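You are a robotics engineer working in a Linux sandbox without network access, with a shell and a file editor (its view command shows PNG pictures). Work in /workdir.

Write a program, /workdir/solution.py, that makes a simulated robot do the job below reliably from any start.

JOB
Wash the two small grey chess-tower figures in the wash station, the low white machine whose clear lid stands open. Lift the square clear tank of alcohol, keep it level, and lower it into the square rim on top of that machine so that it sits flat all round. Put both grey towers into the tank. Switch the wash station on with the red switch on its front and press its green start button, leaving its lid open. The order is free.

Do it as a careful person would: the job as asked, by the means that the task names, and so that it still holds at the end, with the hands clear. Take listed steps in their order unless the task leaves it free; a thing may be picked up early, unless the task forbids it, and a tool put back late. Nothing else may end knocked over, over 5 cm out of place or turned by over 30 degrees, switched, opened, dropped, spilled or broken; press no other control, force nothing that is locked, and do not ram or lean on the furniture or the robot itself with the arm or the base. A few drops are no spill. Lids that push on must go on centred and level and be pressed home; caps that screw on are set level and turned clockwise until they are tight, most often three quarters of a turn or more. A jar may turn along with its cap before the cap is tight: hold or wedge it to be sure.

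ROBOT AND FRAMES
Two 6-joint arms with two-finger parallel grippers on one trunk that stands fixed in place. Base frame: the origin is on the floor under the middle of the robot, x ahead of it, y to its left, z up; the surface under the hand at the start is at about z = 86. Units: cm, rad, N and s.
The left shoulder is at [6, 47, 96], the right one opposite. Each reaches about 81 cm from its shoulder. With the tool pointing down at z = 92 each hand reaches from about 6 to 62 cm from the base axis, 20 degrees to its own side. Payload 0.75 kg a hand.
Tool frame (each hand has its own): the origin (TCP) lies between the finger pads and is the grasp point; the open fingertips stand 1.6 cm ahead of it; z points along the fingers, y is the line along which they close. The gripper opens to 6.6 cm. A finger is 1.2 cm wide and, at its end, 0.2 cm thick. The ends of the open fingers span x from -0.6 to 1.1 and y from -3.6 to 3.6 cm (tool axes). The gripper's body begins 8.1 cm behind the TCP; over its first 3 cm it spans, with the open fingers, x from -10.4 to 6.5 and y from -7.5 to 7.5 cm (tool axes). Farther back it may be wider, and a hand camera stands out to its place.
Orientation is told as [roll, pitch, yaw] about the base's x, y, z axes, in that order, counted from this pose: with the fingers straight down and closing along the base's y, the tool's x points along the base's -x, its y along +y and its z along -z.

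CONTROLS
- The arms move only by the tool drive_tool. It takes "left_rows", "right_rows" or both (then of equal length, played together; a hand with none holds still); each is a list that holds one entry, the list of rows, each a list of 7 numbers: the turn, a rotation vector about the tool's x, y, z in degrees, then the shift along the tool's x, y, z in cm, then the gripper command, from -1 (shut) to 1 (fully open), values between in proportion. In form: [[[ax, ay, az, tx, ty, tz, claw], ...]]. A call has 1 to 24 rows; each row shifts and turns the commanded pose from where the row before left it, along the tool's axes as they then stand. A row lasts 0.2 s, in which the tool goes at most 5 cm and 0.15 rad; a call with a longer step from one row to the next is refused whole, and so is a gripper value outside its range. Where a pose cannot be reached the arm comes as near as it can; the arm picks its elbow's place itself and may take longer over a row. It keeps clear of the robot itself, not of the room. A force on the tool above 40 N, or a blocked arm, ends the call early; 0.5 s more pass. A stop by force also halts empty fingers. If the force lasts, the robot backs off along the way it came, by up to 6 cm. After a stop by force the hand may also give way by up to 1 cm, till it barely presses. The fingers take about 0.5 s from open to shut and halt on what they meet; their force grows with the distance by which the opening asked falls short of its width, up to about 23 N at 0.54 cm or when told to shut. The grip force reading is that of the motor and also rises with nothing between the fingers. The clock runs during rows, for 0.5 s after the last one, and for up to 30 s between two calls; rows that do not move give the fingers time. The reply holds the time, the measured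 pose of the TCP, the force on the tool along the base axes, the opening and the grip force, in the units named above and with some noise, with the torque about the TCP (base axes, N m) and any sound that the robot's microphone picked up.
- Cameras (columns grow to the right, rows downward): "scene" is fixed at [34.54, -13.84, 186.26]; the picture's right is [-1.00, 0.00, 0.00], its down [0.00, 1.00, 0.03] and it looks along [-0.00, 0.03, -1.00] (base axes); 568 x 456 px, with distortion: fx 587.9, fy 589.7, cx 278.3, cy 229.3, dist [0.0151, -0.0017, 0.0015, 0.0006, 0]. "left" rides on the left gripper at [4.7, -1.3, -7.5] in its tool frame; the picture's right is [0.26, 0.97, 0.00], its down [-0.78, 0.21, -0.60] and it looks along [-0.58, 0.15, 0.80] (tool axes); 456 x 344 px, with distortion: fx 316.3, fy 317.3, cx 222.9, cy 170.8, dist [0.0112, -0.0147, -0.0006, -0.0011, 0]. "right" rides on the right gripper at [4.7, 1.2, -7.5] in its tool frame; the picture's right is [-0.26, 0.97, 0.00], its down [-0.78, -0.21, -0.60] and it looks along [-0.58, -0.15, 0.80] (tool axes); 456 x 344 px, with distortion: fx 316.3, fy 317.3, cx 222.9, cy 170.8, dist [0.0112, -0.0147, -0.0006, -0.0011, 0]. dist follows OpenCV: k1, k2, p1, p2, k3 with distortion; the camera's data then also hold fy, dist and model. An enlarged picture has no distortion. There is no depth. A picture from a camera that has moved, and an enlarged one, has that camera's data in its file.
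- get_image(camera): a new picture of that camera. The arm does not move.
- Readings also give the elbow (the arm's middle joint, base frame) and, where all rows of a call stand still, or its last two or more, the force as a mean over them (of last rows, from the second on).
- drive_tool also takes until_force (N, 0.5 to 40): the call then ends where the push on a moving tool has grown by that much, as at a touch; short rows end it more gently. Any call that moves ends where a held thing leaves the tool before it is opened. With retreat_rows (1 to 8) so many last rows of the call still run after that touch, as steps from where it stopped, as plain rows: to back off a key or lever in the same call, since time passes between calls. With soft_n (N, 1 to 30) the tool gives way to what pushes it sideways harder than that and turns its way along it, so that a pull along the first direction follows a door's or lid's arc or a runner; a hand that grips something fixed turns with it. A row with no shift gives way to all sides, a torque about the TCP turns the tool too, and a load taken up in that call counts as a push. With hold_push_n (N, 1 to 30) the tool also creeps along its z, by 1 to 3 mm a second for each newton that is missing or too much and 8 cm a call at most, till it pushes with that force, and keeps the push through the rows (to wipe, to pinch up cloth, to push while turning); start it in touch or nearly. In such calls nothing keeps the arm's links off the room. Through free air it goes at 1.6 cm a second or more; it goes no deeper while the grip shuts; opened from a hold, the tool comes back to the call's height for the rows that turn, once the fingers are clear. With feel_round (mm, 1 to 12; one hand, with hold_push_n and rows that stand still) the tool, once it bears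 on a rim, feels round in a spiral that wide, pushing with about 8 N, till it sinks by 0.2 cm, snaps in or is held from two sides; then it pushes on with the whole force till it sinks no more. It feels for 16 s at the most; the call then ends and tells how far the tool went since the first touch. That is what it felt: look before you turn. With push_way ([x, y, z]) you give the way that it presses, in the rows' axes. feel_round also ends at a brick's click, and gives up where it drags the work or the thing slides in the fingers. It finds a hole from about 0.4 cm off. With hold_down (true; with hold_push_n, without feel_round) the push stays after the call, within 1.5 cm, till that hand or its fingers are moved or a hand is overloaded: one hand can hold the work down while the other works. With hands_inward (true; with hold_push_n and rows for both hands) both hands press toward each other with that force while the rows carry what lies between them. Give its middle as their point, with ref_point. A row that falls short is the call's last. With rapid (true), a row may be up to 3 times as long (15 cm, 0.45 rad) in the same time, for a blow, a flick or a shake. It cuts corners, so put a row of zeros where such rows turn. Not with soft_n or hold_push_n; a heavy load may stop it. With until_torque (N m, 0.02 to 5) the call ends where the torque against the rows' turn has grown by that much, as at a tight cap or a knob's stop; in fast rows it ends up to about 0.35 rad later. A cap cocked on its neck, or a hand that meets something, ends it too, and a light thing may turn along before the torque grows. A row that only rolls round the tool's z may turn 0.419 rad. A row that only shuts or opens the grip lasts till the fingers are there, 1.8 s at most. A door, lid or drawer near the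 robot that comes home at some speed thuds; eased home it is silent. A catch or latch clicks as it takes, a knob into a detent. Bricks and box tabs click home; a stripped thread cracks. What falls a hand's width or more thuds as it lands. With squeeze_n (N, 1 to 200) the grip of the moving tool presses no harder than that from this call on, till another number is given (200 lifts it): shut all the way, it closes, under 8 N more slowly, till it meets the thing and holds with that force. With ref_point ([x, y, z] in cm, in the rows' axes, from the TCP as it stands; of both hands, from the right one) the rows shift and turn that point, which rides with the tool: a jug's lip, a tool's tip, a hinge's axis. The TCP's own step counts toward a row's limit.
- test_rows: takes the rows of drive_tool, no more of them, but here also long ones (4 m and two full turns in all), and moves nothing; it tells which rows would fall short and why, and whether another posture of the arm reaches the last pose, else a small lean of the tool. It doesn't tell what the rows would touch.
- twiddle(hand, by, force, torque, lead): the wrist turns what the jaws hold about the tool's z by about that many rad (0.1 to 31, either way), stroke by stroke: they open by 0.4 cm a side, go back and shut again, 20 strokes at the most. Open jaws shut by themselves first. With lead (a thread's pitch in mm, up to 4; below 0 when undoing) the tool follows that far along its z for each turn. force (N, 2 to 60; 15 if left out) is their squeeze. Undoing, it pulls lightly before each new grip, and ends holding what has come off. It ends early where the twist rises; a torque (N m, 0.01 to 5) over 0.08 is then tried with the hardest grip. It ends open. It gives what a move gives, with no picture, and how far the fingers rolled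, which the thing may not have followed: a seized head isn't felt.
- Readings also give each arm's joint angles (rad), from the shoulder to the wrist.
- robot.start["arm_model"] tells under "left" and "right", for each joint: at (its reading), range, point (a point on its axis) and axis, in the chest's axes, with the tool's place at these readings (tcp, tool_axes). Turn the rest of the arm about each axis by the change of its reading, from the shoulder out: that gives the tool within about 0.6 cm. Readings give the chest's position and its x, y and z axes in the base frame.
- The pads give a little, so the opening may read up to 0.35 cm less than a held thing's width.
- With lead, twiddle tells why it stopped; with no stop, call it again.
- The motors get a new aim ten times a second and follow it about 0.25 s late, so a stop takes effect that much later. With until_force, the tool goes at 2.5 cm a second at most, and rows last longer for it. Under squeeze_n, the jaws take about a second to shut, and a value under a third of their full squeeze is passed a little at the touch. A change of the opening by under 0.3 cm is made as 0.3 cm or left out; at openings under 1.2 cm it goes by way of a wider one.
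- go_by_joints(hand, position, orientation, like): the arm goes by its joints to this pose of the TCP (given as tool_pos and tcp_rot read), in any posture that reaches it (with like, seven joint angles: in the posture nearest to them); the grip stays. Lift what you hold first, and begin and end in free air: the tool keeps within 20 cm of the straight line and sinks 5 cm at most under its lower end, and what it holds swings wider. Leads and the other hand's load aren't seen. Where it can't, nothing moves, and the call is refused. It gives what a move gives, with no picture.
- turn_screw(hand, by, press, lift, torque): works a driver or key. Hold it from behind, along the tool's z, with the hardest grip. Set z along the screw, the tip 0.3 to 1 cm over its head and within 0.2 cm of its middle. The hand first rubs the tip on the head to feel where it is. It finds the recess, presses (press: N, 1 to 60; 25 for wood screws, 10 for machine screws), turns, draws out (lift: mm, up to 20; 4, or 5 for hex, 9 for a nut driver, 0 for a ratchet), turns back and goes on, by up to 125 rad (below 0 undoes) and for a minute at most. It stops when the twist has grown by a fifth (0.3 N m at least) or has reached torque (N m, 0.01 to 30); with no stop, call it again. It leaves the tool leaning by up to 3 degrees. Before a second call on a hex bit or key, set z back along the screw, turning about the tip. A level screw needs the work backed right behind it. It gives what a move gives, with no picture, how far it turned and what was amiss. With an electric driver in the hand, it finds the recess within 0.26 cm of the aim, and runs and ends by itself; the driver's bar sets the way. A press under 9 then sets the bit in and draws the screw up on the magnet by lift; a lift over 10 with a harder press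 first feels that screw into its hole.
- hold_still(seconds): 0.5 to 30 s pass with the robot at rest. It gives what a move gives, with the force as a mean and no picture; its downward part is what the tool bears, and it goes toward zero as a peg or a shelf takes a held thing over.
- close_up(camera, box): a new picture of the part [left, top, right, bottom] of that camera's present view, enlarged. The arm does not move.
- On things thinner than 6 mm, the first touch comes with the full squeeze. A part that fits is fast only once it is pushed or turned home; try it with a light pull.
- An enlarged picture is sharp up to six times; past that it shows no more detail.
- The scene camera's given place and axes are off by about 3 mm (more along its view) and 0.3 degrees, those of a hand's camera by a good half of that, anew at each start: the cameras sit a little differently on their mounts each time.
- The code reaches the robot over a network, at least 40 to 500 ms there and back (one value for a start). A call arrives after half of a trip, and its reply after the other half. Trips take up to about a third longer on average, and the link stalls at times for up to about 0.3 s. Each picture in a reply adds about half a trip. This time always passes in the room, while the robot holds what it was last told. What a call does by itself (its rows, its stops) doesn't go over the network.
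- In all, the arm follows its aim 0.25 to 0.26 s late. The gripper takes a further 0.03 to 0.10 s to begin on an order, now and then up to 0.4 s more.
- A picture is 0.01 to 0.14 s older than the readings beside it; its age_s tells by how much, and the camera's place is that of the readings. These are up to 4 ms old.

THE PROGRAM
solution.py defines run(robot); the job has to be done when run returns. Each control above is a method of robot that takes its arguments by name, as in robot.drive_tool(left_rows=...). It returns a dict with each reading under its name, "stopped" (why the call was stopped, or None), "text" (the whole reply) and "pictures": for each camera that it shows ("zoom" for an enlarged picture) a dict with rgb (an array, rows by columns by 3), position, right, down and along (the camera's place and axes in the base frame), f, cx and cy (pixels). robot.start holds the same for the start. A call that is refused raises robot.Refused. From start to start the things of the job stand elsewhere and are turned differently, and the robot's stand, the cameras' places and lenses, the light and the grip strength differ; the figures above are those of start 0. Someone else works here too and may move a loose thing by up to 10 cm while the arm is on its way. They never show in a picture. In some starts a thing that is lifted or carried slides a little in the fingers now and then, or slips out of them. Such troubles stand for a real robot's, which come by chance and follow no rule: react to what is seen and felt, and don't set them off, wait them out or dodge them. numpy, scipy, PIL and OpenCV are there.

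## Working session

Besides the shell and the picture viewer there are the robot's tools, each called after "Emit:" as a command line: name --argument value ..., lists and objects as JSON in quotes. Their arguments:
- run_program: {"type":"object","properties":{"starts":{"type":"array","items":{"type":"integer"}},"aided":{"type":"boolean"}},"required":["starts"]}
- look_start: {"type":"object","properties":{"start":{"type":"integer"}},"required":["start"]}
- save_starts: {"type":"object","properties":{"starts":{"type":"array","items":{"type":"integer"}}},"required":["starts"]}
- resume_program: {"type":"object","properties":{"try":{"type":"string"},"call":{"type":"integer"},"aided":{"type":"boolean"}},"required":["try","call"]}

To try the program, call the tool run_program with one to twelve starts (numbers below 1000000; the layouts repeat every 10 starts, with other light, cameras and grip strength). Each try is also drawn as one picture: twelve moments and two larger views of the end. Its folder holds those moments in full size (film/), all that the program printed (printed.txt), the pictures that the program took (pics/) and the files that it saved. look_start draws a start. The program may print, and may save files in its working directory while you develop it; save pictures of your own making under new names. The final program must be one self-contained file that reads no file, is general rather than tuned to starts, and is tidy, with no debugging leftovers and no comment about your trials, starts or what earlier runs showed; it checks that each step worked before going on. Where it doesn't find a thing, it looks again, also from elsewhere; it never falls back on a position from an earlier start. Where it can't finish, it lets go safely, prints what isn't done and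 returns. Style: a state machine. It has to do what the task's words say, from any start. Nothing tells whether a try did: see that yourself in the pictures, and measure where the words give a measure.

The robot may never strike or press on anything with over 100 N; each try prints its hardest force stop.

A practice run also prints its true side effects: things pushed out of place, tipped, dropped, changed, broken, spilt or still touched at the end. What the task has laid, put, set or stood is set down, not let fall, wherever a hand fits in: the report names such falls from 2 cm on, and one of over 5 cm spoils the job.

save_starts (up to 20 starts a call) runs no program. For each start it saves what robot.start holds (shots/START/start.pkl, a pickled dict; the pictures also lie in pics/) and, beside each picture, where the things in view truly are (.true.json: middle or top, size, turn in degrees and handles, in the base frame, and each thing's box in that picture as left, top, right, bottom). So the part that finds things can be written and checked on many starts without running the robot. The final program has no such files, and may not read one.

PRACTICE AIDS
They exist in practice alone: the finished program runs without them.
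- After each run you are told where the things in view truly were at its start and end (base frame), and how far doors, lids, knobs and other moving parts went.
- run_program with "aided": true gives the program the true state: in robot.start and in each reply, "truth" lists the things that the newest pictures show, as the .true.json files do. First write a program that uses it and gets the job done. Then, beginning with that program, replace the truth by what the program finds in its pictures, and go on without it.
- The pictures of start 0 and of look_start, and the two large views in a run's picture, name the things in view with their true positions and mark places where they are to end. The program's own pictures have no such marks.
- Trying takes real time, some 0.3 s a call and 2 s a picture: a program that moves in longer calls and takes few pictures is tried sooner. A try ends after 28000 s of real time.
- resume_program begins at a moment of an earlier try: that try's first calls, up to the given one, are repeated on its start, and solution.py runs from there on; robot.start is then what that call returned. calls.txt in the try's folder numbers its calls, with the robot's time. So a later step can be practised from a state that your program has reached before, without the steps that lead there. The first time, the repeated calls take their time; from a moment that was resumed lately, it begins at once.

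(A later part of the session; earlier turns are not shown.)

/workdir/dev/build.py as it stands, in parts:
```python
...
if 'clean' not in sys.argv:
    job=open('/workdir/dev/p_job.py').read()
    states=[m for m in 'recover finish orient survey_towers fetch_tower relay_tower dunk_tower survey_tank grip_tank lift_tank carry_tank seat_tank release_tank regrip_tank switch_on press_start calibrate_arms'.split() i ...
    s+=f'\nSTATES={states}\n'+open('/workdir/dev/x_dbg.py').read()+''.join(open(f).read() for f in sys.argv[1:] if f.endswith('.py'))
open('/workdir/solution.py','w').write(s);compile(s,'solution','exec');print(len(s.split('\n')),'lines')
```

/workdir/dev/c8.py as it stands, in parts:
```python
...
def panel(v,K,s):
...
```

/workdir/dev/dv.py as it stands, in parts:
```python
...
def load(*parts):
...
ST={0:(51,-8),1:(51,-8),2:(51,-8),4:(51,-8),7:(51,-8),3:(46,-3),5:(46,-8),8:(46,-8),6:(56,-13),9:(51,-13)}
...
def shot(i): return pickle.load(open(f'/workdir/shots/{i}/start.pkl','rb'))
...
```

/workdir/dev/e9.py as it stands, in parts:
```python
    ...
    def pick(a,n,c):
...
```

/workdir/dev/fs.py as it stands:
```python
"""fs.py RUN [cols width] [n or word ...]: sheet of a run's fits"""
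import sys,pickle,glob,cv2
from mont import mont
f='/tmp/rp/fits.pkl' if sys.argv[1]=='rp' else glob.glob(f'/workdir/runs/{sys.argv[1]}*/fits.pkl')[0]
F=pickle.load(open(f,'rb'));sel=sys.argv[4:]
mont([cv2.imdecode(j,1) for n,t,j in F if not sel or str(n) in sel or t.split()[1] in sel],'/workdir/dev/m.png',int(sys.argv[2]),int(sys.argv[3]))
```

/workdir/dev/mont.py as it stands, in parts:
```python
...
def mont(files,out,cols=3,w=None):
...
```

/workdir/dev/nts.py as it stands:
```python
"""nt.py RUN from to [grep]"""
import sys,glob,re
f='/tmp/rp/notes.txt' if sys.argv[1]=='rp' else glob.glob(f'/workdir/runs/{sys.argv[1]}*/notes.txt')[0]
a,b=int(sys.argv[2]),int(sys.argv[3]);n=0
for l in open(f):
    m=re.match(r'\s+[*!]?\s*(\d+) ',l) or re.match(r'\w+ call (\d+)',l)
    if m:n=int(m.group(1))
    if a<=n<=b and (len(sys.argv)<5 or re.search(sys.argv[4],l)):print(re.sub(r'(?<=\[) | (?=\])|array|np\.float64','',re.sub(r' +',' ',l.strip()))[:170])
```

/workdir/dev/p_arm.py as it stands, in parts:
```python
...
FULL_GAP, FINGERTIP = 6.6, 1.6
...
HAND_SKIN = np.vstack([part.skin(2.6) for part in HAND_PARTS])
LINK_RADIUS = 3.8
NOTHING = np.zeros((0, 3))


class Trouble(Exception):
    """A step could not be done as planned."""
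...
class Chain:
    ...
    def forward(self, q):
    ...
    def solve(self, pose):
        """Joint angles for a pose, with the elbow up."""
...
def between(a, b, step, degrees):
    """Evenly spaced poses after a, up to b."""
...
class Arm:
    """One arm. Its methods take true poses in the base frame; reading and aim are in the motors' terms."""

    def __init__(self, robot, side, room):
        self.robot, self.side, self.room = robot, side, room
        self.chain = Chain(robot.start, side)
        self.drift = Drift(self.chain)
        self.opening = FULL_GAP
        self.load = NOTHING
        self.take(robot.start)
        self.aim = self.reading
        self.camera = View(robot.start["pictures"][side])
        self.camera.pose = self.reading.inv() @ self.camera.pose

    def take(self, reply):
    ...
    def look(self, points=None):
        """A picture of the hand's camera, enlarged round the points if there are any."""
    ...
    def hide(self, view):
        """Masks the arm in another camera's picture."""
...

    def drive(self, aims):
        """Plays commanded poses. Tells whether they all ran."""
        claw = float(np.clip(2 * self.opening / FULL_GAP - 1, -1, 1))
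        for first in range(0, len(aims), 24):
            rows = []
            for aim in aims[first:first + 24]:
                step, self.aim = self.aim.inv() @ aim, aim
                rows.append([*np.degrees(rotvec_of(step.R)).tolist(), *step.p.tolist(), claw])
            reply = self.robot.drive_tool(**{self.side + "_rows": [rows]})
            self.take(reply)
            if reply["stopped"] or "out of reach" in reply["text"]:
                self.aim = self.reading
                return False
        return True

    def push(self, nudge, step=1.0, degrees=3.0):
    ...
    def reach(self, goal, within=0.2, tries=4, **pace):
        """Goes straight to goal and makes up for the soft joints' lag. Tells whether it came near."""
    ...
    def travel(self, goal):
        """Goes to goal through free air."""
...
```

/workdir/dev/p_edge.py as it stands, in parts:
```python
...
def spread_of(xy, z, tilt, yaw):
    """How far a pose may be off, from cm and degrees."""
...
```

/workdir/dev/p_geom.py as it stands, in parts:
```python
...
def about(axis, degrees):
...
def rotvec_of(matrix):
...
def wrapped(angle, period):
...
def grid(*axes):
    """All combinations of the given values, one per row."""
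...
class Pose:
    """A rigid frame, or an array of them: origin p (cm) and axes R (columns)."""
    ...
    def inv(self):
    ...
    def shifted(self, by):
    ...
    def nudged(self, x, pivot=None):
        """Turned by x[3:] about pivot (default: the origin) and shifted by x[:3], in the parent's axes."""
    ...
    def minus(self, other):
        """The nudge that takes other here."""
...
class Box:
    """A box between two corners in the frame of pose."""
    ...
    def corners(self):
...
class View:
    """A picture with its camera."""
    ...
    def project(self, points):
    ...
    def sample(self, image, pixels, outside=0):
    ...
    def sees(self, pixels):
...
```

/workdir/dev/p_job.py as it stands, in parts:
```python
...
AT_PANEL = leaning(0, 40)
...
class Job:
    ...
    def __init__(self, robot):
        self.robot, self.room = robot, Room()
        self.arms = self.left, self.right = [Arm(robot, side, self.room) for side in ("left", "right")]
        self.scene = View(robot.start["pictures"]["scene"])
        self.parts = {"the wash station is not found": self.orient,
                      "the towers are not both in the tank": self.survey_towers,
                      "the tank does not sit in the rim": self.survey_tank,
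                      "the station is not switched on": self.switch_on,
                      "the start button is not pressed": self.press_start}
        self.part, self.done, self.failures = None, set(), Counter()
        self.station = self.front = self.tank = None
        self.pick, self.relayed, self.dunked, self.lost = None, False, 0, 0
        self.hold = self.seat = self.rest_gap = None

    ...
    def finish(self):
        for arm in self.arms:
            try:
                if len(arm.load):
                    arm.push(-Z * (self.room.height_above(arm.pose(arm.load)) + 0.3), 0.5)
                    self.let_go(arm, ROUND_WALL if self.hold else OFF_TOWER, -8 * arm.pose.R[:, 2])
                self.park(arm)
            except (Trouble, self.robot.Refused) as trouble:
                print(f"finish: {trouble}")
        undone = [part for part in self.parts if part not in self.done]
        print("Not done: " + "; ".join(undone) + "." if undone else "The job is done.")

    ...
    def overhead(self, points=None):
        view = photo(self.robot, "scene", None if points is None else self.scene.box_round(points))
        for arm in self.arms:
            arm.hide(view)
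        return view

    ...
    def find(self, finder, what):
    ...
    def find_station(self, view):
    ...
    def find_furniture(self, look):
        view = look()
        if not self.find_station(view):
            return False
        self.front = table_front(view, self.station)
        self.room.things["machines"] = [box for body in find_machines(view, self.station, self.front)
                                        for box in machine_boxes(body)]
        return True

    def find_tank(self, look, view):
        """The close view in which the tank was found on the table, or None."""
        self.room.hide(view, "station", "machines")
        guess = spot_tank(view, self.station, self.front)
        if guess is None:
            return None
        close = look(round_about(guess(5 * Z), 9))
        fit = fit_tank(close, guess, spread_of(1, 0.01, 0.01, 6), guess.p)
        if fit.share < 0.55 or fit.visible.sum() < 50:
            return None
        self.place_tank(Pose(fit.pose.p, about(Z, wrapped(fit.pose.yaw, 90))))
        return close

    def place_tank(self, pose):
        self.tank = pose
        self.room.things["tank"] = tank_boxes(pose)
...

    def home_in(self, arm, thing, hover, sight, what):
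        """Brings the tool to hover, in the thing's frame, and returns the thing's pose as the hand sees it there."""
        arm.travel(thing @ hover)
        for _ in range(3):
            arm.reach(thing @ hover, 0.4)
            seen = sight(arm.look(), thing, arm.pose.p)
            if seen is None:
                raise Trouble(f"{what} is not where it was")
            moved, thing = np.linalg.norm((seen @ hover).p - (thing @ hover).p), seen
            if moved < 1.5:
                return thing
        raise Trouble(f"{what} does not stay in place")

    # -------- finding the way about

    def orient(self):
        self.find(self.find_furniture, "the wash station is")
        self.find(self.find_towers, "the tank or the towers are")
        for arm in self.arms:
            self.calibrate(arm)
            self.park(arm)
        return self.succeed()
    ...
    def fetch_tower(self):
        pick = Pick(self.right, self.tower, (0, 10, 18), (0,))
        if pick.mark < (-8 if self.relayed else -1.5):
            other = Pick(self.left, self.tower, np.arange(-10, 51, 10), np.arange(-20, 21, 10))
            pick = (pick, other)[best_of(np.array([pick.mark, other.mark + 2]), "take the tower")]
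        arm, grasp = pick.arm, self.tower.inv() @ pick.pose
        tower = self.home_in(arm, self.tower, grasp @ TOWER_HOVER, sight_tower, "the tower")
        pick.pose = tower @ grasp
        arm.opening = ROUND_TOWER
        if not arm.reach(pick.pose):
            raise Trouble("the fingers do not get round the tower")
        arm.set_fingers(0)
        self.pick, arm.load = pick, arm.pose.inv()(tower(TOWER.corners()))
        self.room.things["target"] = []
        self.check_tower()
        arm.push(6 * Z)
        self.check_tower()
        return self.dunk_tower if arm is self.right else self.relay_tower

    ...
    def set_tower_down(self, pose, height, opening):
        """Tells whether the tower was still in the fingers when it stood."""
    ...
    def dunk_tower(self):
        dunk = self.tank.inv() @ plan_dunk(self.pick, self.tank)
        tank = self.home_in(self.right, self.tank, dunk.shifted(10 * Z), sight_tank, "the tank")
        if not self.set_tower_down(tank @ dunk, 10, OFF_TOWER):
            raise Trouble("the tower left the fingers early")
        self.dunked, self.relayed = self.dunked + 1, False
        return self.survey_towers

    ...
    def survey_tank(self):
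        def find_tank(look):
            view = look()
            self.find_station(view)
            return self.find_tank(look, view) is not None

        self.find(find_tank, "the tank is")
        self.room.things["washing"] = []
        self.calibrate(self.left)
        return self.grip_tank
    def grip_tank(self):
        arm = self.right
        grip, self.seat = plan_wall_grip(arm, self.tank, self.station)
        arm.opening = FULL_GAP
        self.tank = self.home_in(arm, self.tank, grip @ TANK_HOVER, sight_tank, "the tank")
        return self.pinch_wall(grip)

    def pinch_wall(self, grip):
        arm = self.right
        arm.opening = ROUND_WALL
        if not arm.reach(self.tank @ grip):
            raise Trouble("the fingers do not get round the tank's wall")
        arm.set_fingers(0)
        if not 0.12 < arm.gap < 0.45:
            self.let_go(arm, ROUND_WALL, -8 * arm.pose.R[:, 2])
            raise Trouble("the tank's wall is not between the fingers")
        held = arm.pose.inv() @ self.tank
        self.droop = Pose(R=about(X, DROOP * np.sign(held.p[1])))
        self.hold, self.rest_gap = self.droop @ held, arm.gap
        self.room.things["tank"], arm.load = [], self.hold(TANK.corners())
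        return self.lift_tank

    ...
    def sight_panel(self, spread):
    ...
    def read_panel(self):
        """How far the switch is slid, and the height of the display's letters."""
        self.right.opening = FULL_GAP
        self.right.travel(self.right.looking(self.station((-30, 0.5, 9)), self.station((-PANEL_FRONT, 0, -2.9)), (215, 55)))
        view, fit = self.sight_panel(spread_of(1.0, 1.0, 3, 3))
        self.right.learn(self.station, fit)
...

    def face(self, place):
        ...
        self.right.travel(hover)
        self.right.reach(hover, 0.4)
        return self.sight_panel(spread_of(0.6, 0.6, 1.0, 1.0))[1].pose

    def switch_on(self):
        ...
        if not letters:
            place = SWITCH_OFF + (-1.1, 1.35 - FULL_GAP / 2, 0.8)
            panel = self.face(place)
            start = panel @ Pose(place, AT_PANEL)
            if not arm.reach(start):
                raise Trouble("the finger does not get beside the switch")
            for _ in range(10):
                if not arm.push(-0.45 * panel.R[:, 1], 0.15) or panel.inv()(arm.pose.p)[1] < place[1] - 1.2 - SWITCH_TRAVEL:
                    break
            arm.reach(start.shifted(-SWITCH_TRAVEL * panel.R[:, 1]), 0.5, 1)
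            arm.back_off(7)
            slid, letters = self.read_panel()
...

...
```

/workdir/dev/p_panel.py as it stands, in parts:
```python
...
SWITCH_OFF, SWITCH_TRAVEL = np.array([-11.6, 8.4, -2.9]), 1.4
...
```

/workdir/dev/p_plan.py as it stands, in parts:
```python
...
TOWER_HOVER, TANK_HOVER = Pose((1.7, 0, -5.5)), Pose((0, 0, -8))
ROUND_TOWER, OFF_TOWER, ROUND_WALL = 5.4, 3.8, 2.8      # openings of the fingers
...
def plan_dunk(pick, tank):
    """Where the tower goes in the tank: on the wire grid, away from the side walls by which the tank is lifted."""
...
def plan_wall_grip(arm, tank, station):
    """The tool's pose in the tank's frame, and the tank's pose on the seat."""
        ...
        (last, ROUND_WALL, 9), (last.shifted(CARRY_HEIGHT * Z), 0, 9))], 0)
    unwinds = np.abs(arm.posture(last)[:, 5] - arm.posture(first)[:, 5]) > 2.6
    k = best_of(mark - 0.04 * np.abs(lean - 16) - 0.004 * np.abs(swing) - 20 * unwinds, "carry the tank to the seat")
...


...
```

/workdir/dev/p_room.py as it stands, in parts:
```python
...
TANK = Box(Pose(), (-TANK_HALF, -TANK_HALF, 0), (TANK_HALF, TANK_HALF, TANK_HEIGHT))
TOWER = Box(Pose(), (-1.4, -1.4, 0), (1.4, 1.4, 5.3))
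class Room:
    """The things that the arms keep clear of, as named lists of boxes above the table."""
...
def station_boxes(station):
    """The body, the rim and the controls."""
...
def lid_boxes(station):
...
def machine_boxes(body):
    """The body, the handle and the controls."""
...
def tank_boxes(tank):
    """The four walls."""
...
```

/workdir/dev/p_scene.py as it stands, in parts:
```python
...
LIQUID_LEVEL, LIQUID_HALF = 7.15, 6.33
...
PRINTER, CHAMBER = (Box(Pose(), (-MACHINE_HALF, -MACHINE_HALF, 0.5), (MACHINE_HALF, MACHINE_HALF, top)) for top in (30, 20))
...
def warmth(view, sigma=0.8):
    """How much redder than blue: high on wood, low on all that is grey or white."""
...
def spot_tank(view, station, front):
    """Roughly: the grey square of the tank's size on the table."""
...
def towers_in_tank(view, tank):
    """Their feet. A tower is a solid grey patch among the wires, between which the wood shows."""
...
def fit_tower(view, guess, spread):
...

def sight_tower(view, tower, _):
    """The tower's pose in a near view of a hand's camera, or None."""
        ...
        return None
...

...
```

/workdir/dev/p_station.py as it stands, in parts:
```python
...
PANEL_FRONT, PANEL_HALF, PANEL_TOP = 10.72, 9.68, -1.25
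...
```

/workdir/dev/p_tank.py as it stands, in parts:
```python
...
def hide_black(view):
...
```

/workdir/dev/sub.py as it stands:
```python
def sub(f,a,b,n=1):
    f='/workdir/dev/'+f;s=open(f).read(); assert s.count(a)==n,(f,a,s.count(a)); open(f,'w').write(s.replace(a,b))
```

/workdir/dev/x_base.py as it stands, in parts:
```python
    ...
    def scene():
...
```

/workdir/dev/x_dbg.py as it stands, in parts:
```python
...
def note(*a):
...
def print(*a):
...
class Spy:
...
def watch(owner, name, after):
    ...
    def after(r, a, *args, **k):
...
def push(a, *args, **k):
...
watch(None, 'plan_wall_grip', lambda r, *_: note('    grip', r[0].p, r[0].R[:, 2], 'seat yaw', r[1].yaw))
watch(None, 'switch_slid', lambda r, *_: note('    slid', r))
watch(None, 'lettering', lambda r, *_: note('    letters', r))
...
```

View /workdir/dev/m.png

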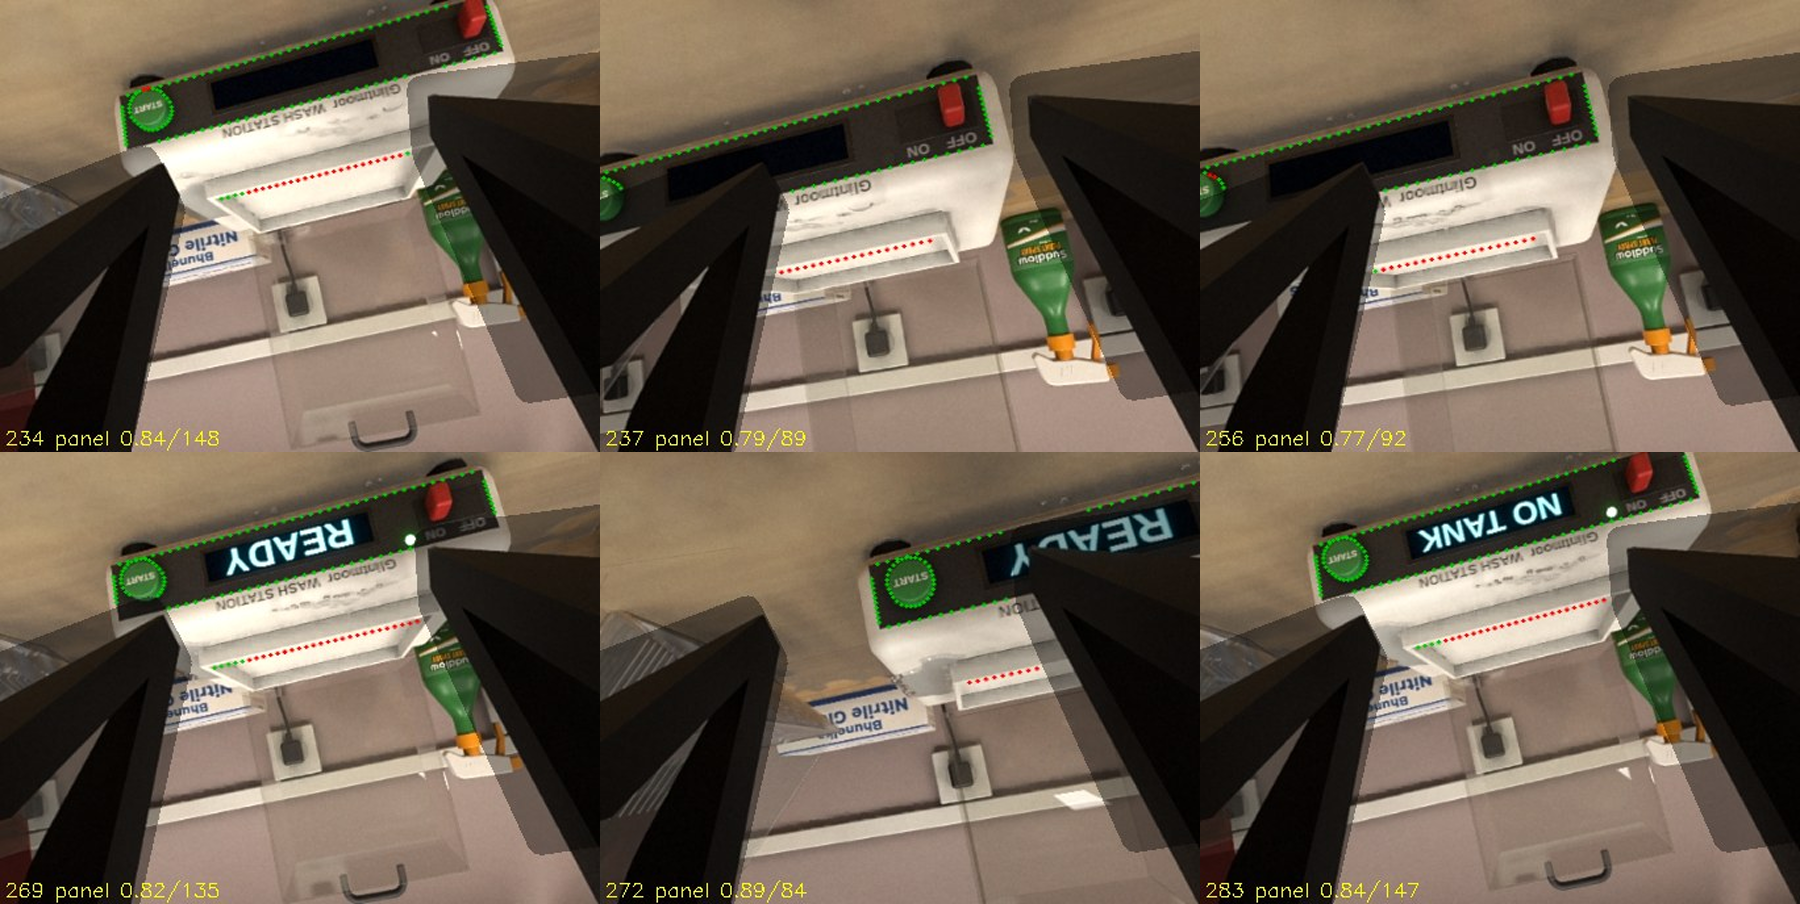

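```bash
cd /workdir/dev; python - <<'E'
from sub import sub
sub('p_arm.py','LINK_RADIUS = 3.8\n','LINK_RADIUS = 3.8\nJOINT_PLAY = np.array([0.002, 0.013, 0.005, 0, 0.004, 0])       # rad by which friction holds each joint back\n')
sub('p_arm.py','''    """One arm. Its methods take true poses in the base frame; reading and aim are in the motors' terms."""''','''    """One arm. Its methods take true poses in the base frame. reading, aim and command are in the motors' terms;
    the command leads the aim by the joints' play."""''')
sub('p_arm.py','''        self.aim = self.reading
        self.camera = View''','''        self.aim, self.command, self.way = self.reading, self.reading, np.zeros(6)
        self.camera = View''')
sub('p_arm.py','''    def drive(self, aims):
        """Plays commanded poses. Tells whether they all ran."""
        claw = float(np.clip(2 * self.opening / FULL_GAP - 1, -1, 1))
        for first in range(0, len(aims), 24):
            rows = []
            for aim in aims[first:first + 24]:
                step, self.aim = self.aim.inv() @ aim, aim
                rows.append([*np.degrees(rotvec_of(step.R)).tolist(), *step.p.tolist(), claw])
            reply = self.robot.drive_tool(**{self.side + "_rows": [rows]})
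            self.take(reply)
            if reply["stopped"] or "out of reach" in reply["text"]:
                self.aim = self.reading
                return False
        return True
''','''    def rows_to(self, aim):
        q = self.chain.solve(aim)
        self.way = np.clip(self.way + wrapped(q - self.chain.solve(self.aim), 2 * np.pi) / 0.001, -1, 1)
        self.aim = aim
        lead = self.chain.forward(q + JOINT_PLAY * self.way).minus(self.chain.forward(q))
        claw = float(np.clip(2 * self.opening / FULL_GAP - 1, -1, 1))
        rows = []
        for command in between(self.command, aim.nudged(lead), 4.8, 8.4):
            step, self.command = self.command.inv() @ command, command
            rows.append([*np.degrees(rotvec_of(step.R)).tolist(), *step.p.tolist(), claw])
        return rows

    def drive(self, aims):
        """Goes through the aims. Tells whether it got to the last."""
        rows = [row for aim in aims for row in self.rows_to(aim)]
        for first in range(0, len(rows), 24):
            reply = self.robot.drive_tool(**{self.side + "_rows": [rows[first:first + 24]]})
            self.take(reply)
            if reply["stopped"] or "out of reach" in reply["text"]:
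                self.aim, self.command, self.way = self.reading, self.reading, np.zeros(6)
                return False
        return True
''')
s=open('p_scene.py').read()
i=s.index('def sight_tower(')
s=s[:i]+'''def sight_tower(view, tower):
    """The tower's pose in a near view of a hand's camera, or None."""
    fit = fit_tower(view, tower, spread_of(1.0, 0.5, 1.5, 0.01 if tower.tilt < 45 else 8))
    if fit.share < 0.5 or fit.visible.sum() < 30:
        return None
    axes = about(Z, np.degrees(fit.pose.minus(tower)[5]) * (tower.tilt > 45)) @ tower.R
    return Pose(fit.pose(3.5 * Z) - 3.5 * axes[:, 2], axes)


def changed_area(before, after, tank):
    """How many cm2 round the tank have turned from wood to grey, or back, between two views of the same camera."""
    pixels = before.project(tank(grid(*[np.arange(-9.5, 9.6, 0.5)] * 2, (LIQUID_LEVEL,))))
    for view in (before, after):
        hide_black(view)
    change = np.abs(before.sample(warmth(before, 2.0) - warmth(after, 2.0), pixels))
    return 0.25 * ((change > 0.18) & before.sees(pixels) & after.sees(pixels)).sum()
'''
open('p_scene.py','w').write(s)
sub('p_job.py','''        for arm in self.arms:
            arm.hide(view)
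        return view
''','''        for arm in self.arms:
            arm.hide(view)
        if points is None:
            self.overview = view
        return view
''')
sub('p_job.py','self.scene = View(robot.start["pictures"]["scene"])','self.overview = View(robot.start["pictures"]["scene"])')
sub('p_job.py','self.scene.box_round','self.overview.box_round')
s=open('p_job.py').read()
i,j=s.index('    def home_in('),s.index('    # -------- finding the way about')
s=s[:i]+'''    def hover_over_tower(self, arm, hover):
        """Brings the tool to hover, in the tower's frame, and takes the tower's pose as the hand sees it there."""
        arm.travel(self.tower @ hover)
        for _ in range(3):
            arm.reach(self.tower @ hover, 0.4)
            seen = sight_tower(arm.look(), self.tower)
            if seen is None:
                raise Trouble("the tower is not where it was")
            moved, self.tower = np.linalg.norm(seen.p - self.tower.p), seen
            if moved < 1.5:
                return
        raise Trouble("the tower does not stay in place")

    def hover_over_tank(self, hover):
        """Brings the right tool to hover, and checks that the tank still stands where it was found."""
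        self.right.travel(hover)
        self.right.reach(hover, 0.3)
        if changed_area(self.overview, self.overhead(), self.tank) > 12:
            raise Trouble("the tank is not where it was")

'''+s[j:]
open('p_job.py','w').write(s)
sub('p_job.py','''        tower = self.home_in(arm, self.tower, grasp @ TOWER_HOVER, sight_tower, "the tower")
        pick.pose = tower @ grasp
''','''        self.hover_over_tower(arm, grasp @ TOWER_HOVER)
        pick.pose = self.tower @ grasp
''')
sub('p_job.py','arm.pose.inv()(tower(TOWER.corners()))','arm.pose.inv()(self.tower(TOWER.corners()))')
sub('p_job.py','''        dunk = self.tank.inv() @ plan_dunk(self.pick, self.tank)
        tank = self.home_in(self.right, self.tank, dunk.shifted(10 * Z), sight_tank, "the tank")
        if not self.set_tower_down(tank @ dunk, 10, OFF_TOWER):''','''        dunk = plan_dunk(self.pick, self.tank)
        self.hover_over_tank(dunk.shifted(10 * Z))
        if not self.set_tower_down(dunk, 10, OFF_TOWER):''')
sub('p_job.py','''        self.place_tank(Pose(fit.pose.p, about(Z, wrapped(fit.pose.yaw, 90))))
        return close
''','''        self.place_tank(Pose(fit.pose.p, about(Z, wrapped(fit.pose.yaw, 90))))
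        inside = towers_in_tank(close, self.tank)[:self.dunked + self.lost]
        self.room.things["washing"] = [Box(Pose(foot), TOWER.low, TOWER.high) for foot in inside]
        return True
''')
sub('p_job.py','''    def find_tank(self, look, view):
        """The close view in which the tank was found on the table, or None."""
        self.room.hide(view, "station", "machines")
        guess = spot_tank(view, self.station, self.front)
        if guess is None:
            return None
''','''    def find_tank(self, look, view=None):
        """The tank on the table, and the towers in it."""
        view = view or look()
        self.find_station(view)
        self.room.hide(view, "station", "machines")
        guess = spot_tank(view, self.station, self.front)
        if guess is None:
            return False
''')
sub('p_job.py','''fit.visible.sum() < 50:
            return None
''','''fit.visible.sum() < 50:
            return False
''')
sub('p_job.py','''        self.find_station(view)
        close = self.find_tank(look, view)
        if close is None:
            return False
        inside = towers_in_tank(close, self.tank)[:self.dunked + self.lost]
        self.room.things["washing"] = [Box(Pose(foot), TOWER.low, TOWER.high) for foot in inside]
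        missing = 2 - max(len(inside), self.dunked)
''','''        if not self.find_tank(look, view):
            return False
        missing = 2 - max(len(self.room.things["washing"]), self.dunked)
''')
sub('p_job.py','''        def find_tank(look):
            view = look()
            self.find_station(view)
            return self.find_tank(look, view) is not None

        self.find(find_tank, "the tank is")
        self.room.things["washing"] = []
''','''        self.find(self.find_tank, "the tank is")
''')
sub('p_job.py','''        self.tank = self.home_in(arm, self.tank, grip @ TANK_HOVER, sight_tank, "the tank")
''','''        self.hover_over_tank(self.tank @ grip @ TANK_HOVER)
''')
sub('p_job.py','''        self.room.things["tank"], arm.load = [], self.hold(TANK.corners())
''','''        self.room.things.update(tank=[], washing=[])
        arm.load = self.hold(TANK.corners())
''')
sub('p_job.py','''self.station((-30, 0.5, 9)), self.station((-PANEL_FRONT, 0, -2.9)), (215, 55)))''','''self.station((-32, 0, 10)), self.station((-PANEL_FRONT, 0, -2.9)), (210, 68)))''')
sub('p_job.py','self.sight_panel(spread_of(0.6, 0.6, 1.0, 1.0))','self.sight_panel(spread_of(0.35, 0.35, 0.8, 0.8))')
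sub('p_job.py','''            start = panel @ Pose(place, AT_PANEL)
            if not arm.reach(start):
                raise Trouble("the finger does not get beside the switch")
            for _ in range(10):
                if not arm.push(-0.45 * panel.R[:, 1], 0.15) or panel.inv()(arm.pose.p)[1] < place[1] - 1.2 - SWITCH_TRAVEL:
                    break
            arm.reach(start.shifted(-SWITCH_TRAVEL * panel.R[:, 1]), 0.5, 1)
''','''            stroke = [panel @ Pose(place - y * Y, AT_PANEL) for y in np.linspace(0, 3.6 + 0.3 * self.failures[self.part], 7)]
            if not (arm.reach(stroke[0]) and arm.reach(stroke[2])):
                raise Trouble("the finger does not get beside the switch")
            for pose in stroke[3:] + stroke[4:5]:
                arm.reach(pose, 0.1, 1, step=0.2)
''')
sub('p_job.py','place = SWITCH_OFF + (-1.1, 1.35 - FULL_GAP / 2, 0.8)','place = SWITCH_OFF + (-1.1, 2.35 - FULL_GAP / 2, 0.9)')
sub('x_dbg.py',"watch(None, 'switch_slid'","watch(None, 'changed_area', lambda r, *_: note('    changed', r))\nwatch(None, 'switch_slid'")
sub('p_plan.py','''    unwinds =''','''    unwinds =''')
E
cat > d6.py <<'E'
from dv import *
import dv
class R:pass
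def setup(i):
    r=R();r.start=shot(i);S=Pose([*ST[i%10],92]);room=Room();room.things=dict(station=station_boxes(S),lid=lid_boxes(S),m=machine_boxes(Box(S@Pose([-.2,37.5,-6]),CHAMBER.low-.4,CHAMBER.high+.4))+machine_boxes(Box(S@Pose([-.2,-42.3,-6]),PRINTER.low-.4,PRINTER.high+.4)))
    return S,room,Arm(r,'left',room),Arm(r,'right',room)
if __name__=='__main__':
  b=dv.best_of
  def bo(m,w):
    o=grid(np.arange(4)*90,(0,180),(10,16,23,30),np.arange(4)*90);k=np.argsort(-m)[:4];print('   ',[(*o[j].astype(int).tolist(),round(float(m[j]),1)) for j in k]);return m.argmax()
  dv.best_of=bo
  for i in(0,3,5,6,9):
   for d,yaw in(((0,0),0),((-7,0),0),((7,0),0),((-9,4),20)):
    S,room,L,Ra=setup(i);K=S@Pose([-4+d[0],-21+d[1],-6],about(Z,yaw));room.things['tank']=tank_boxes(K);room.things['w']=[Box(K@Pose([x,0,2.55]),TOWER.low,TOWER.high) for x in(2.5,-2.5)]
    print(i,d,end='');plan_wall_grip(Ra,K,S)
E
python d6.py
```

```text
0 (0, 0)    [(0, 0, 30, 90, -2.8), (0, 0, 23, 90, -5.1), (0, 0, 16, 90, -8.5), (90, 180, 16, 90, -9.0)]
0 (-7, 0)    [(0, 0, 30, 90, -2.8), (180, 180, 30, 0, -4.7), (0, 0, 23, 90, -5.1), (180, 180, 23, 0, -7.3)]
0 (7, 0)    [(0, 0, 30, 90, -2.8), (0, 0, 23, 90, -5.1), (0, 0, 16, 90, -8.5), (90, 180, 16, 90, -9.0)]
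0 (-9, 4)    [(0, 0, 30, 90, -2.8), (0, 0, 23, 90, -5.0), (180, 180, 23, 0, -5.4), (180, 180, 30, 0, -5.8)]
3 (0, 0)    [(0, 0, 30, 90, -2.3), (0, 0, 23, 90, -4.7), (0, 0, 16, 90, -8.5), (90, 180, 16, 90, -9.0)]
3 (-7, 0)    [(0, 0, 30, 90, -2.3), (0, 0, 23, 90, -4.7), (180, 180, 30, 0, -4.8), (180, 180, 23, 0, -7.4)]
3 (7, 0)    [(0, 0, 30, 90, -2.3), (0, 0, 23, 90, -4.7), (0, 0, 16, 90, -8.5), (90, 180, 16, 90, -9.0)]
3 (-9, 4)    [(0, 0, 30, 90, -2.3), (180, 0, 30, 270, -3.6), (0, 0, 23, 90, -4.6), (180, 0, 23, 270, -4.8)]
5 (0, 0)    [(0, 0, 23, 90, -1.7), (0, 0, 30, 90, -2.3), (0, 0, 16, 90, -2.4), (0, 0, 10, 90, -4.9)]
5 (-7, 0)    [(0, 0, 23, 90, -1.7), (0, 0, 30, 90, -2.3), (0, 0, 16, 90, -2.4), (180, 180, 30, 0, -4.7)]
5 (7, 0)    [(0, 0, 23, 90, -1.7), (0, 0, 30, 90, -2.3), (0, 0, 16, 90, -2.4), (0, 0, 10, 90, -4.9)]
5 (-9, 4)    [(0, 0, 23, 90, -1.6), (0, 0, 30, 90, -2.2), (0, 0, 16, 90, -2.3), (0, 0, 10, 90, -4.8)]
6 (0, 0)    [(0, 0, 30, 90, -4.8), (0, 0, 23, 90, -7.4), (90, 180, 23, 90, -9.2), (90, 180, 30, 90, -9.5)]
6 (-7, 0)    [(180, 180, 30, 0, -4.7), (0, 0, 30, 90, -4.8), (180, 180, 23, 0, -7.3), (0, 0, 23, 90, -7.4)]
6 (7, 0)    [(0, 0, 30, 90, -4.8), (0, 0, 23, 90, -7.4), (90, 180, 23, 90, -9.8), (90, 180, 30, 90, -10.5)]
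6 (-9, 4)    [(0, 0, 30, 90, -4.7), (180, 180, 30, 0, -5.8), (180, 180, 23, 0, -6.2), (0, 0, 23, 90, -7.4)]
9 (0, 0)    [(0, 0, 23, 90, -1.7), (0, 0, 30, 90, -2.3), (0, 0, 16, 90, -3.1), (0, 0, 10, 90, -5.5)]
9 (-7, 0)    [(0, 0, 23, 90, -1.7), (0, 0, 30, 90, -2.3), (0, 0, 16, 90, -3.1), (180, 180, 30, 0, -4.7)]
9 (7, 0)    [(0, 0, 23, 90, -1.7), (0, 0, 30, 90, -2.2), (0, 0, 16, 90, -3.1), (0, 0, 10, 90, -5.5)]
9 (-9, 4)    [(0, 0, 23, 90, -1.6), (0, 0, 30, 90, -2.2), (0, 0, 16, 90, -3.0), (180, 180, 16, 0, -5.1)]
```

```bash
cd /workdir/dev; python build.py
```

```text
1734 lines
```

Emit:
run_program --starts '[0]' --aided true

```text
start 0: the program ran to its end; ended at 283 s after 124 calls; force stops 1, the hardest at 40 N; side effects: none; picture: runs/014_start0/film.png
truly, at the start (base frame, cm): wash tank middle [47.0, -29.0, 91.0], turned 180.0 degrees; wash station tank seat top [51.0, -8.0, 92.0], turned -90.0 degrees; sticky tower figure middle [32.7, 16.0, 88.6], turned 27.0 degrees; washed tower figure middle [37.3, 6.9, 88.6], turned -24.0 degrees; wash station power switch middle [39.4, 0.4, 89.1], slid to 0.0 (shut 0.0, open 1.4); wash station start button middle [39.8, -15.9, 89.1], slid to -0.0 (shut 0.0, open 0.3); uv chamber start button middle [39.1, 21.6, 89.1], slid to -0.0 (shut 0.0, open 0.3); uv chamber lid middle [49.9, 30.0, 101.7], turned to -0.0 degrees (shut 0.0, open 92.0); resin printer power switch middle [39.1, -42.1, 89.1], slid to 0.0 (shut 0.0, open 1.4); wash station middle [51.0, -8.0, 89.6], turned -90.0 degrees; resin printer lid middle [50.9, -50.5, 108.3], turned to -0.0 degrees (shut 0.0, open 92.0); uv chamber middle [50.0, 30.0, 96.0], turned -90.0 degrees; uv chamber power switch middle [38.7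, 38.9, 89.1], slid to 0.0 (shut 0.0, open 1.4); wash station lid middle [68.8, -8.0, 102.9], turned to 92.0 degrees (shut 0.0, open 92.0)
truly, at the end (base frame, cm): wash tank middle [49.6, -9.3, 98.2], turned -96.0 degrees; wash station tank seat top [51.0, -8.0, 92.0], turned -90.0 degrees; sticky tower figure middle [48.7, -11.9, 98.4], turned 26.0 degrees; washed tower figure middle [49.7, -7.7, 98.4], turned 19.0 degrees; wash station power switch middle [39.4, 0.4, 89.1], slid to 0.0 (shut 0.0, open 1.4); wash station start button middle [39.8, -15.9, 89.1], slid to -0.0 (shut 0.0, open 0.3); resin printer power switch middle [39.1, -42.1, 89.1], slid to 0.0 (shut 0.0, open 1.4); uv chamber lid middle [49.9, 30.0, 101.7], turned to -0.0 degrees (shut 0.0, open 92.0); uv chamber start button middle [39.1, 21.6, 89.1], slid to -0.0 (shut 0.0, open 0.3); resin printer lid middle [50.9, -50.5, 108.3], turned to -0.0 degrees (shut 0.0, open 92.0); uv chamber middle [50.0, 30.0, 96.0], turned -90.0 degrees; resin printer middle [51.0, -55.0, 101.0], turned -90.0 degrees
truly, parts that move: wash station power switch slides from 0 (shut) to 14 (open) mm: 0 at the start, 0 to 0 on the way, 0 at the end; wash station start button slides from 0 (shut) to 3 (open) mm: -0 at the start, -0 to -0 on the way, -0 at the end; uv chamber start button slides from 0 (shut) to 3 (open) mm: -0 at the start, -0 to -0 on the way, -0 at the end; uv chamber lid turns from 0 (shut) to 92 (open) degrees: -0 at the start, -0 to -0 on the way, -0 at the end; resin printer power switch slides from 0 (shut) to 14 (open) mm: 0 at the start, 0 to 0 on the way, 0 at the end; resin printer lid turns from 0 (shut) to 92 (open) degrees: -0 at the start, -0 to -0 on the way, -0 at the end; uv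 chamber power switch slides from 0 (shut) to 14 (open) mm: 0 at the start, 0 to 0 on the way, 0 at the end; wash station lid turns from 0 (shut) to 92 (open) degrees: 92 at the start, 92 to 92 on the way, 92 at the end
seat_tank: the tank is not seen over the rim
! 119 recover stopped in row 4 (right hand): the force on the tool passed its limit at 40 N (the readings are from after the stop); the commanded pose is now the measured
recover: the tank did not get to its place
Not done: the tank does not sit in the rim; the station is not switched on; the start button is not pressed.
t 282.4 calls 124 pics 48 cpu 70
```

```bash
cd /workdir/dev; python nts.py 014 0 100 "changed|\* "; python nts.py 014 97 130; python fs.py 014 3 600 station tank_over_rim >/dev/null; python - <<'E'
import pickle,glob,cv2
from mont import mont
F=pickle.load(open(glob.glob('/workdir/runs/014*/fits.pkl')[0],'rb'));mont([cv2.imdecode(j,1) for n,t,j in F if n>104],'m.png',3,600)
E
```

```text
* 0 wash tank ([47.0, -29.0, 91.0], 0, 180.0, None)
* 0 sticky tower figure ([32.7, 16.0, 88.6], 0, 0, None)
* 0 washed tower figure ([37.3, 6.9, 88.6], 0, 0, None)
* 0 wash station ([51.0, -8.0, 89.6], 0, -90.0, None)
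* 36 washed tower figure ([33.6, 4.0, 88.6], 0, 0, None)
* 51 washed tower figure ([48.9, -28.2, 101.8], 1, 0, None)
changed 3.5
* 57 washed tower figure ([49.0, -28.1, 91.2], 0, 0, None)
* 74 sticky tower figure ([33.1, 4.2, 88.6], 0, 0, None)
* 88 sticky tower figure ([44.4, -28.1, 102.0], 1, 0, None)
changed 0.0
* 94 sticky tower figure ([44.5, -28.2, 91.2], 0, 0, None)
97 fit_tower 0.23/39 at [63.15 -15.59 86.] moved [-0.54 -1.43 -0.] [0. 0. 0.]
survey_tank call 97 t 211.8
98 fit_station 0.91/216 at [51.21 -8.1 91.99] moved [-0. 0. -0.] [-0. 0. 0.]
99 fit_tank 1.00/96 at [47.1 -28.87 85.98] moved [-0.51 0.21 -0.01] [0. 0. 0.5]
in tank [([2.25, 1.]), ([-2.25, 0.75])]
100 l travel at [31.72 11.46 106.32] lag [-0.2 0.3 -0.5] F [-7.9, 13.3, -6.6] gap 6.58 slack 14 clear 6.0
101 fit_station 0.99/163 at [51.24 -8.17 91.97] moved [0.03 -0.08 -0.02] [0. -0.2 0.1]
drift left [0.53 0.96 -0.17] [-0.5 2.6 0.6]
grip_tank call 101 t 227.2
grip [0. 6.35 6.5] [0.39 0. -0.92] seat yaw 89.73299771453918
102 r travel at [43.74 -22.61 99.22] lag [-0.2 -0. -0.6] F [-10.5, -8.8, -3.2] gap 6.61 slack 16 clear 2.8
103 r reach True at [44.15 -22.45 99.71] miss [-0.21 -0.08 0.14] lag [0. 0. -0.7] F [-0.3, -0.5, -8.4] gap 6.61 slack 16 clear 3.4
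changed 0.0
106 r reach True at [47.1 -22.55 92.42] miss [-0.03 0.04 0.06] lag [-0. 0.1 -0.2] F [1.9, 2.5, 6.3] gap 2.81 slack 17 clear 0.7
107 r set_fingers at [47.2 -22.75 92.36] lag [0.1 -0.1 -0.3] F [-5.1, -3.8, 5.4] gap 0.29 slack 17 clear -0.1
lift_tank call 107 t 238.5
108 r reach False at [46.7 -22.63 95.09] miss [0.5 -0.12 1.27] lag [-0.5 0.1 -1.6] F [-15.1, -13.0, -13.7] gap 0.41 slack 14 clear 2.6
109 r reach True at [47.37 -22.78 98.92] miss [-0.16 0.03 1.19] lag [-0.4 0.1 -2.8] F [2.3, 1.8, -22.1] gap 0.41 slack 12 clear 3.9
110 r reach True at [47.6 -22.71 103.83] miss [-0.4 -0.05 0.04] lag [0.1 0.2 -2.9] F [2.4, 2.0, -20.0] gap 0.41 slack 10 clear 4.2
carry_tank call 110 t 247.6
113 r reach True at [45.2 -7.98 103.98] miss [-0.1 0.05 -0.11] lag [0.1 -0.2 -2.2] F [0.0, -0.8, -3.1] gap 0.41 slack 6 clear 3.8
seat_tank call 113 t 258.0
* 114 wash tank ([51.4, -7.5, 102.4], 1, -91.0, None)
* 114 sticky tower figure ([50.5, -9.9, 102.7], 1, 0, None)
* 114 washed tower figure ([50.5, -5.5, 102.6], 1, 0, None)
114 fit_station 0.88/101 at [51.21 -8.07 92.09] moved [-0. 0.03 0.1] [-0.2 0. 0.2]
114 fit_tank_over_rim 0.52/126 at [52.01 -7.85 97.27] moved [0.66 0.29 -0.36] [1.8 1. -1.3]
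tank over seat [0.79 0.25 5.28] [1.5 0.7 -1.] middle [0.86 0.11 10.27]
115 r reach True at [44.18 -8.12 101.78] miss [0.06 -0.13 -0.25] lag [0. -0.1 -2.] F [-2.1, -3.5, -7.2] gap 0.41 slack 6 clear 1.1
* 116 wash tank ([50.3, -7.6, 100.0], 4, -90.0, None)
* 116 sticky tower figure ([49.4, -10.0, 100.4], 4, 0, None)
* 116 washed tower figure ([49.4, -5.6, 100.1], 4, 0, None)
116 fit_station 0.56/77 at [51.7 -7.97 92.12] moved [0.49 0.12 0.13] [0.3 -0.4 0.4]
* 117 wash tank ([50.3, -7.6, 99.9], 5, -90.0, None)
* 117 sticky tower figure ([49.4, -10.1, 100.4], 5, 0, None)
* 117 washed tower figure ([49.3, -5.6, 100.0], 5, 0, None)
117 fit_station 0.51/77 at [51.3 -8.12 92.] moved [0.09 -0.02 0.01] [0.1 -0.1 0.1]
>>> seat_tank: the tank is not seen over the rim
recover call 117 t 262.5
118 r reach True at [44.12 -8.01 104.18] miss [0.07 -0.11 0.26] lag [-0.1 0. -2.2] F [-21.6, -19.7, -21.1] gap 0.41 slack 5 clear 3.5
! 119 recover 269.4 stopped in row 4 (right hand): the force on the tool passed its limit at 40 N (the readings are from after the stop); the commanded pose is now the me
>>> recover: the tank did not get to its place
finish call 119 t 269.4
120 l travel at [19.75 36.3 112.] lag [-0.2 0.3 0.] F [4.9, -6.2, 8.8] gap 6.58 slack 22 clear 6.1
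121 r push True at [43.97 -8.48 100.81] lag [0.2 0.1 0.2] F [1.4, 1.8, -3.6] gap 0.41 slack 6 clear -0.3
122 r set_fingers at [44.3 -8.36 100.78] lag [0.5 0.2 0.2] F [15.9, 13.6, 5.2] gap 2.81 slack 6 clear -0.6
123 r push True at [43.54 -10.69 108.42] lag [0.3 -0. 0.1] F [-0.8, 1.6, -8.4] gap 2.81 slack 4 clear 6.0
124 r travel at [20.32 -36.45 111.88] lag [0.4 -0.4 -0.1] F [5.1, 4.7, 6.5] gap 6.61 slack 23 clear 6.2
>>> Not done: the tank does not sit in the rim; the station is not switched on; the start button is not pressed.
```

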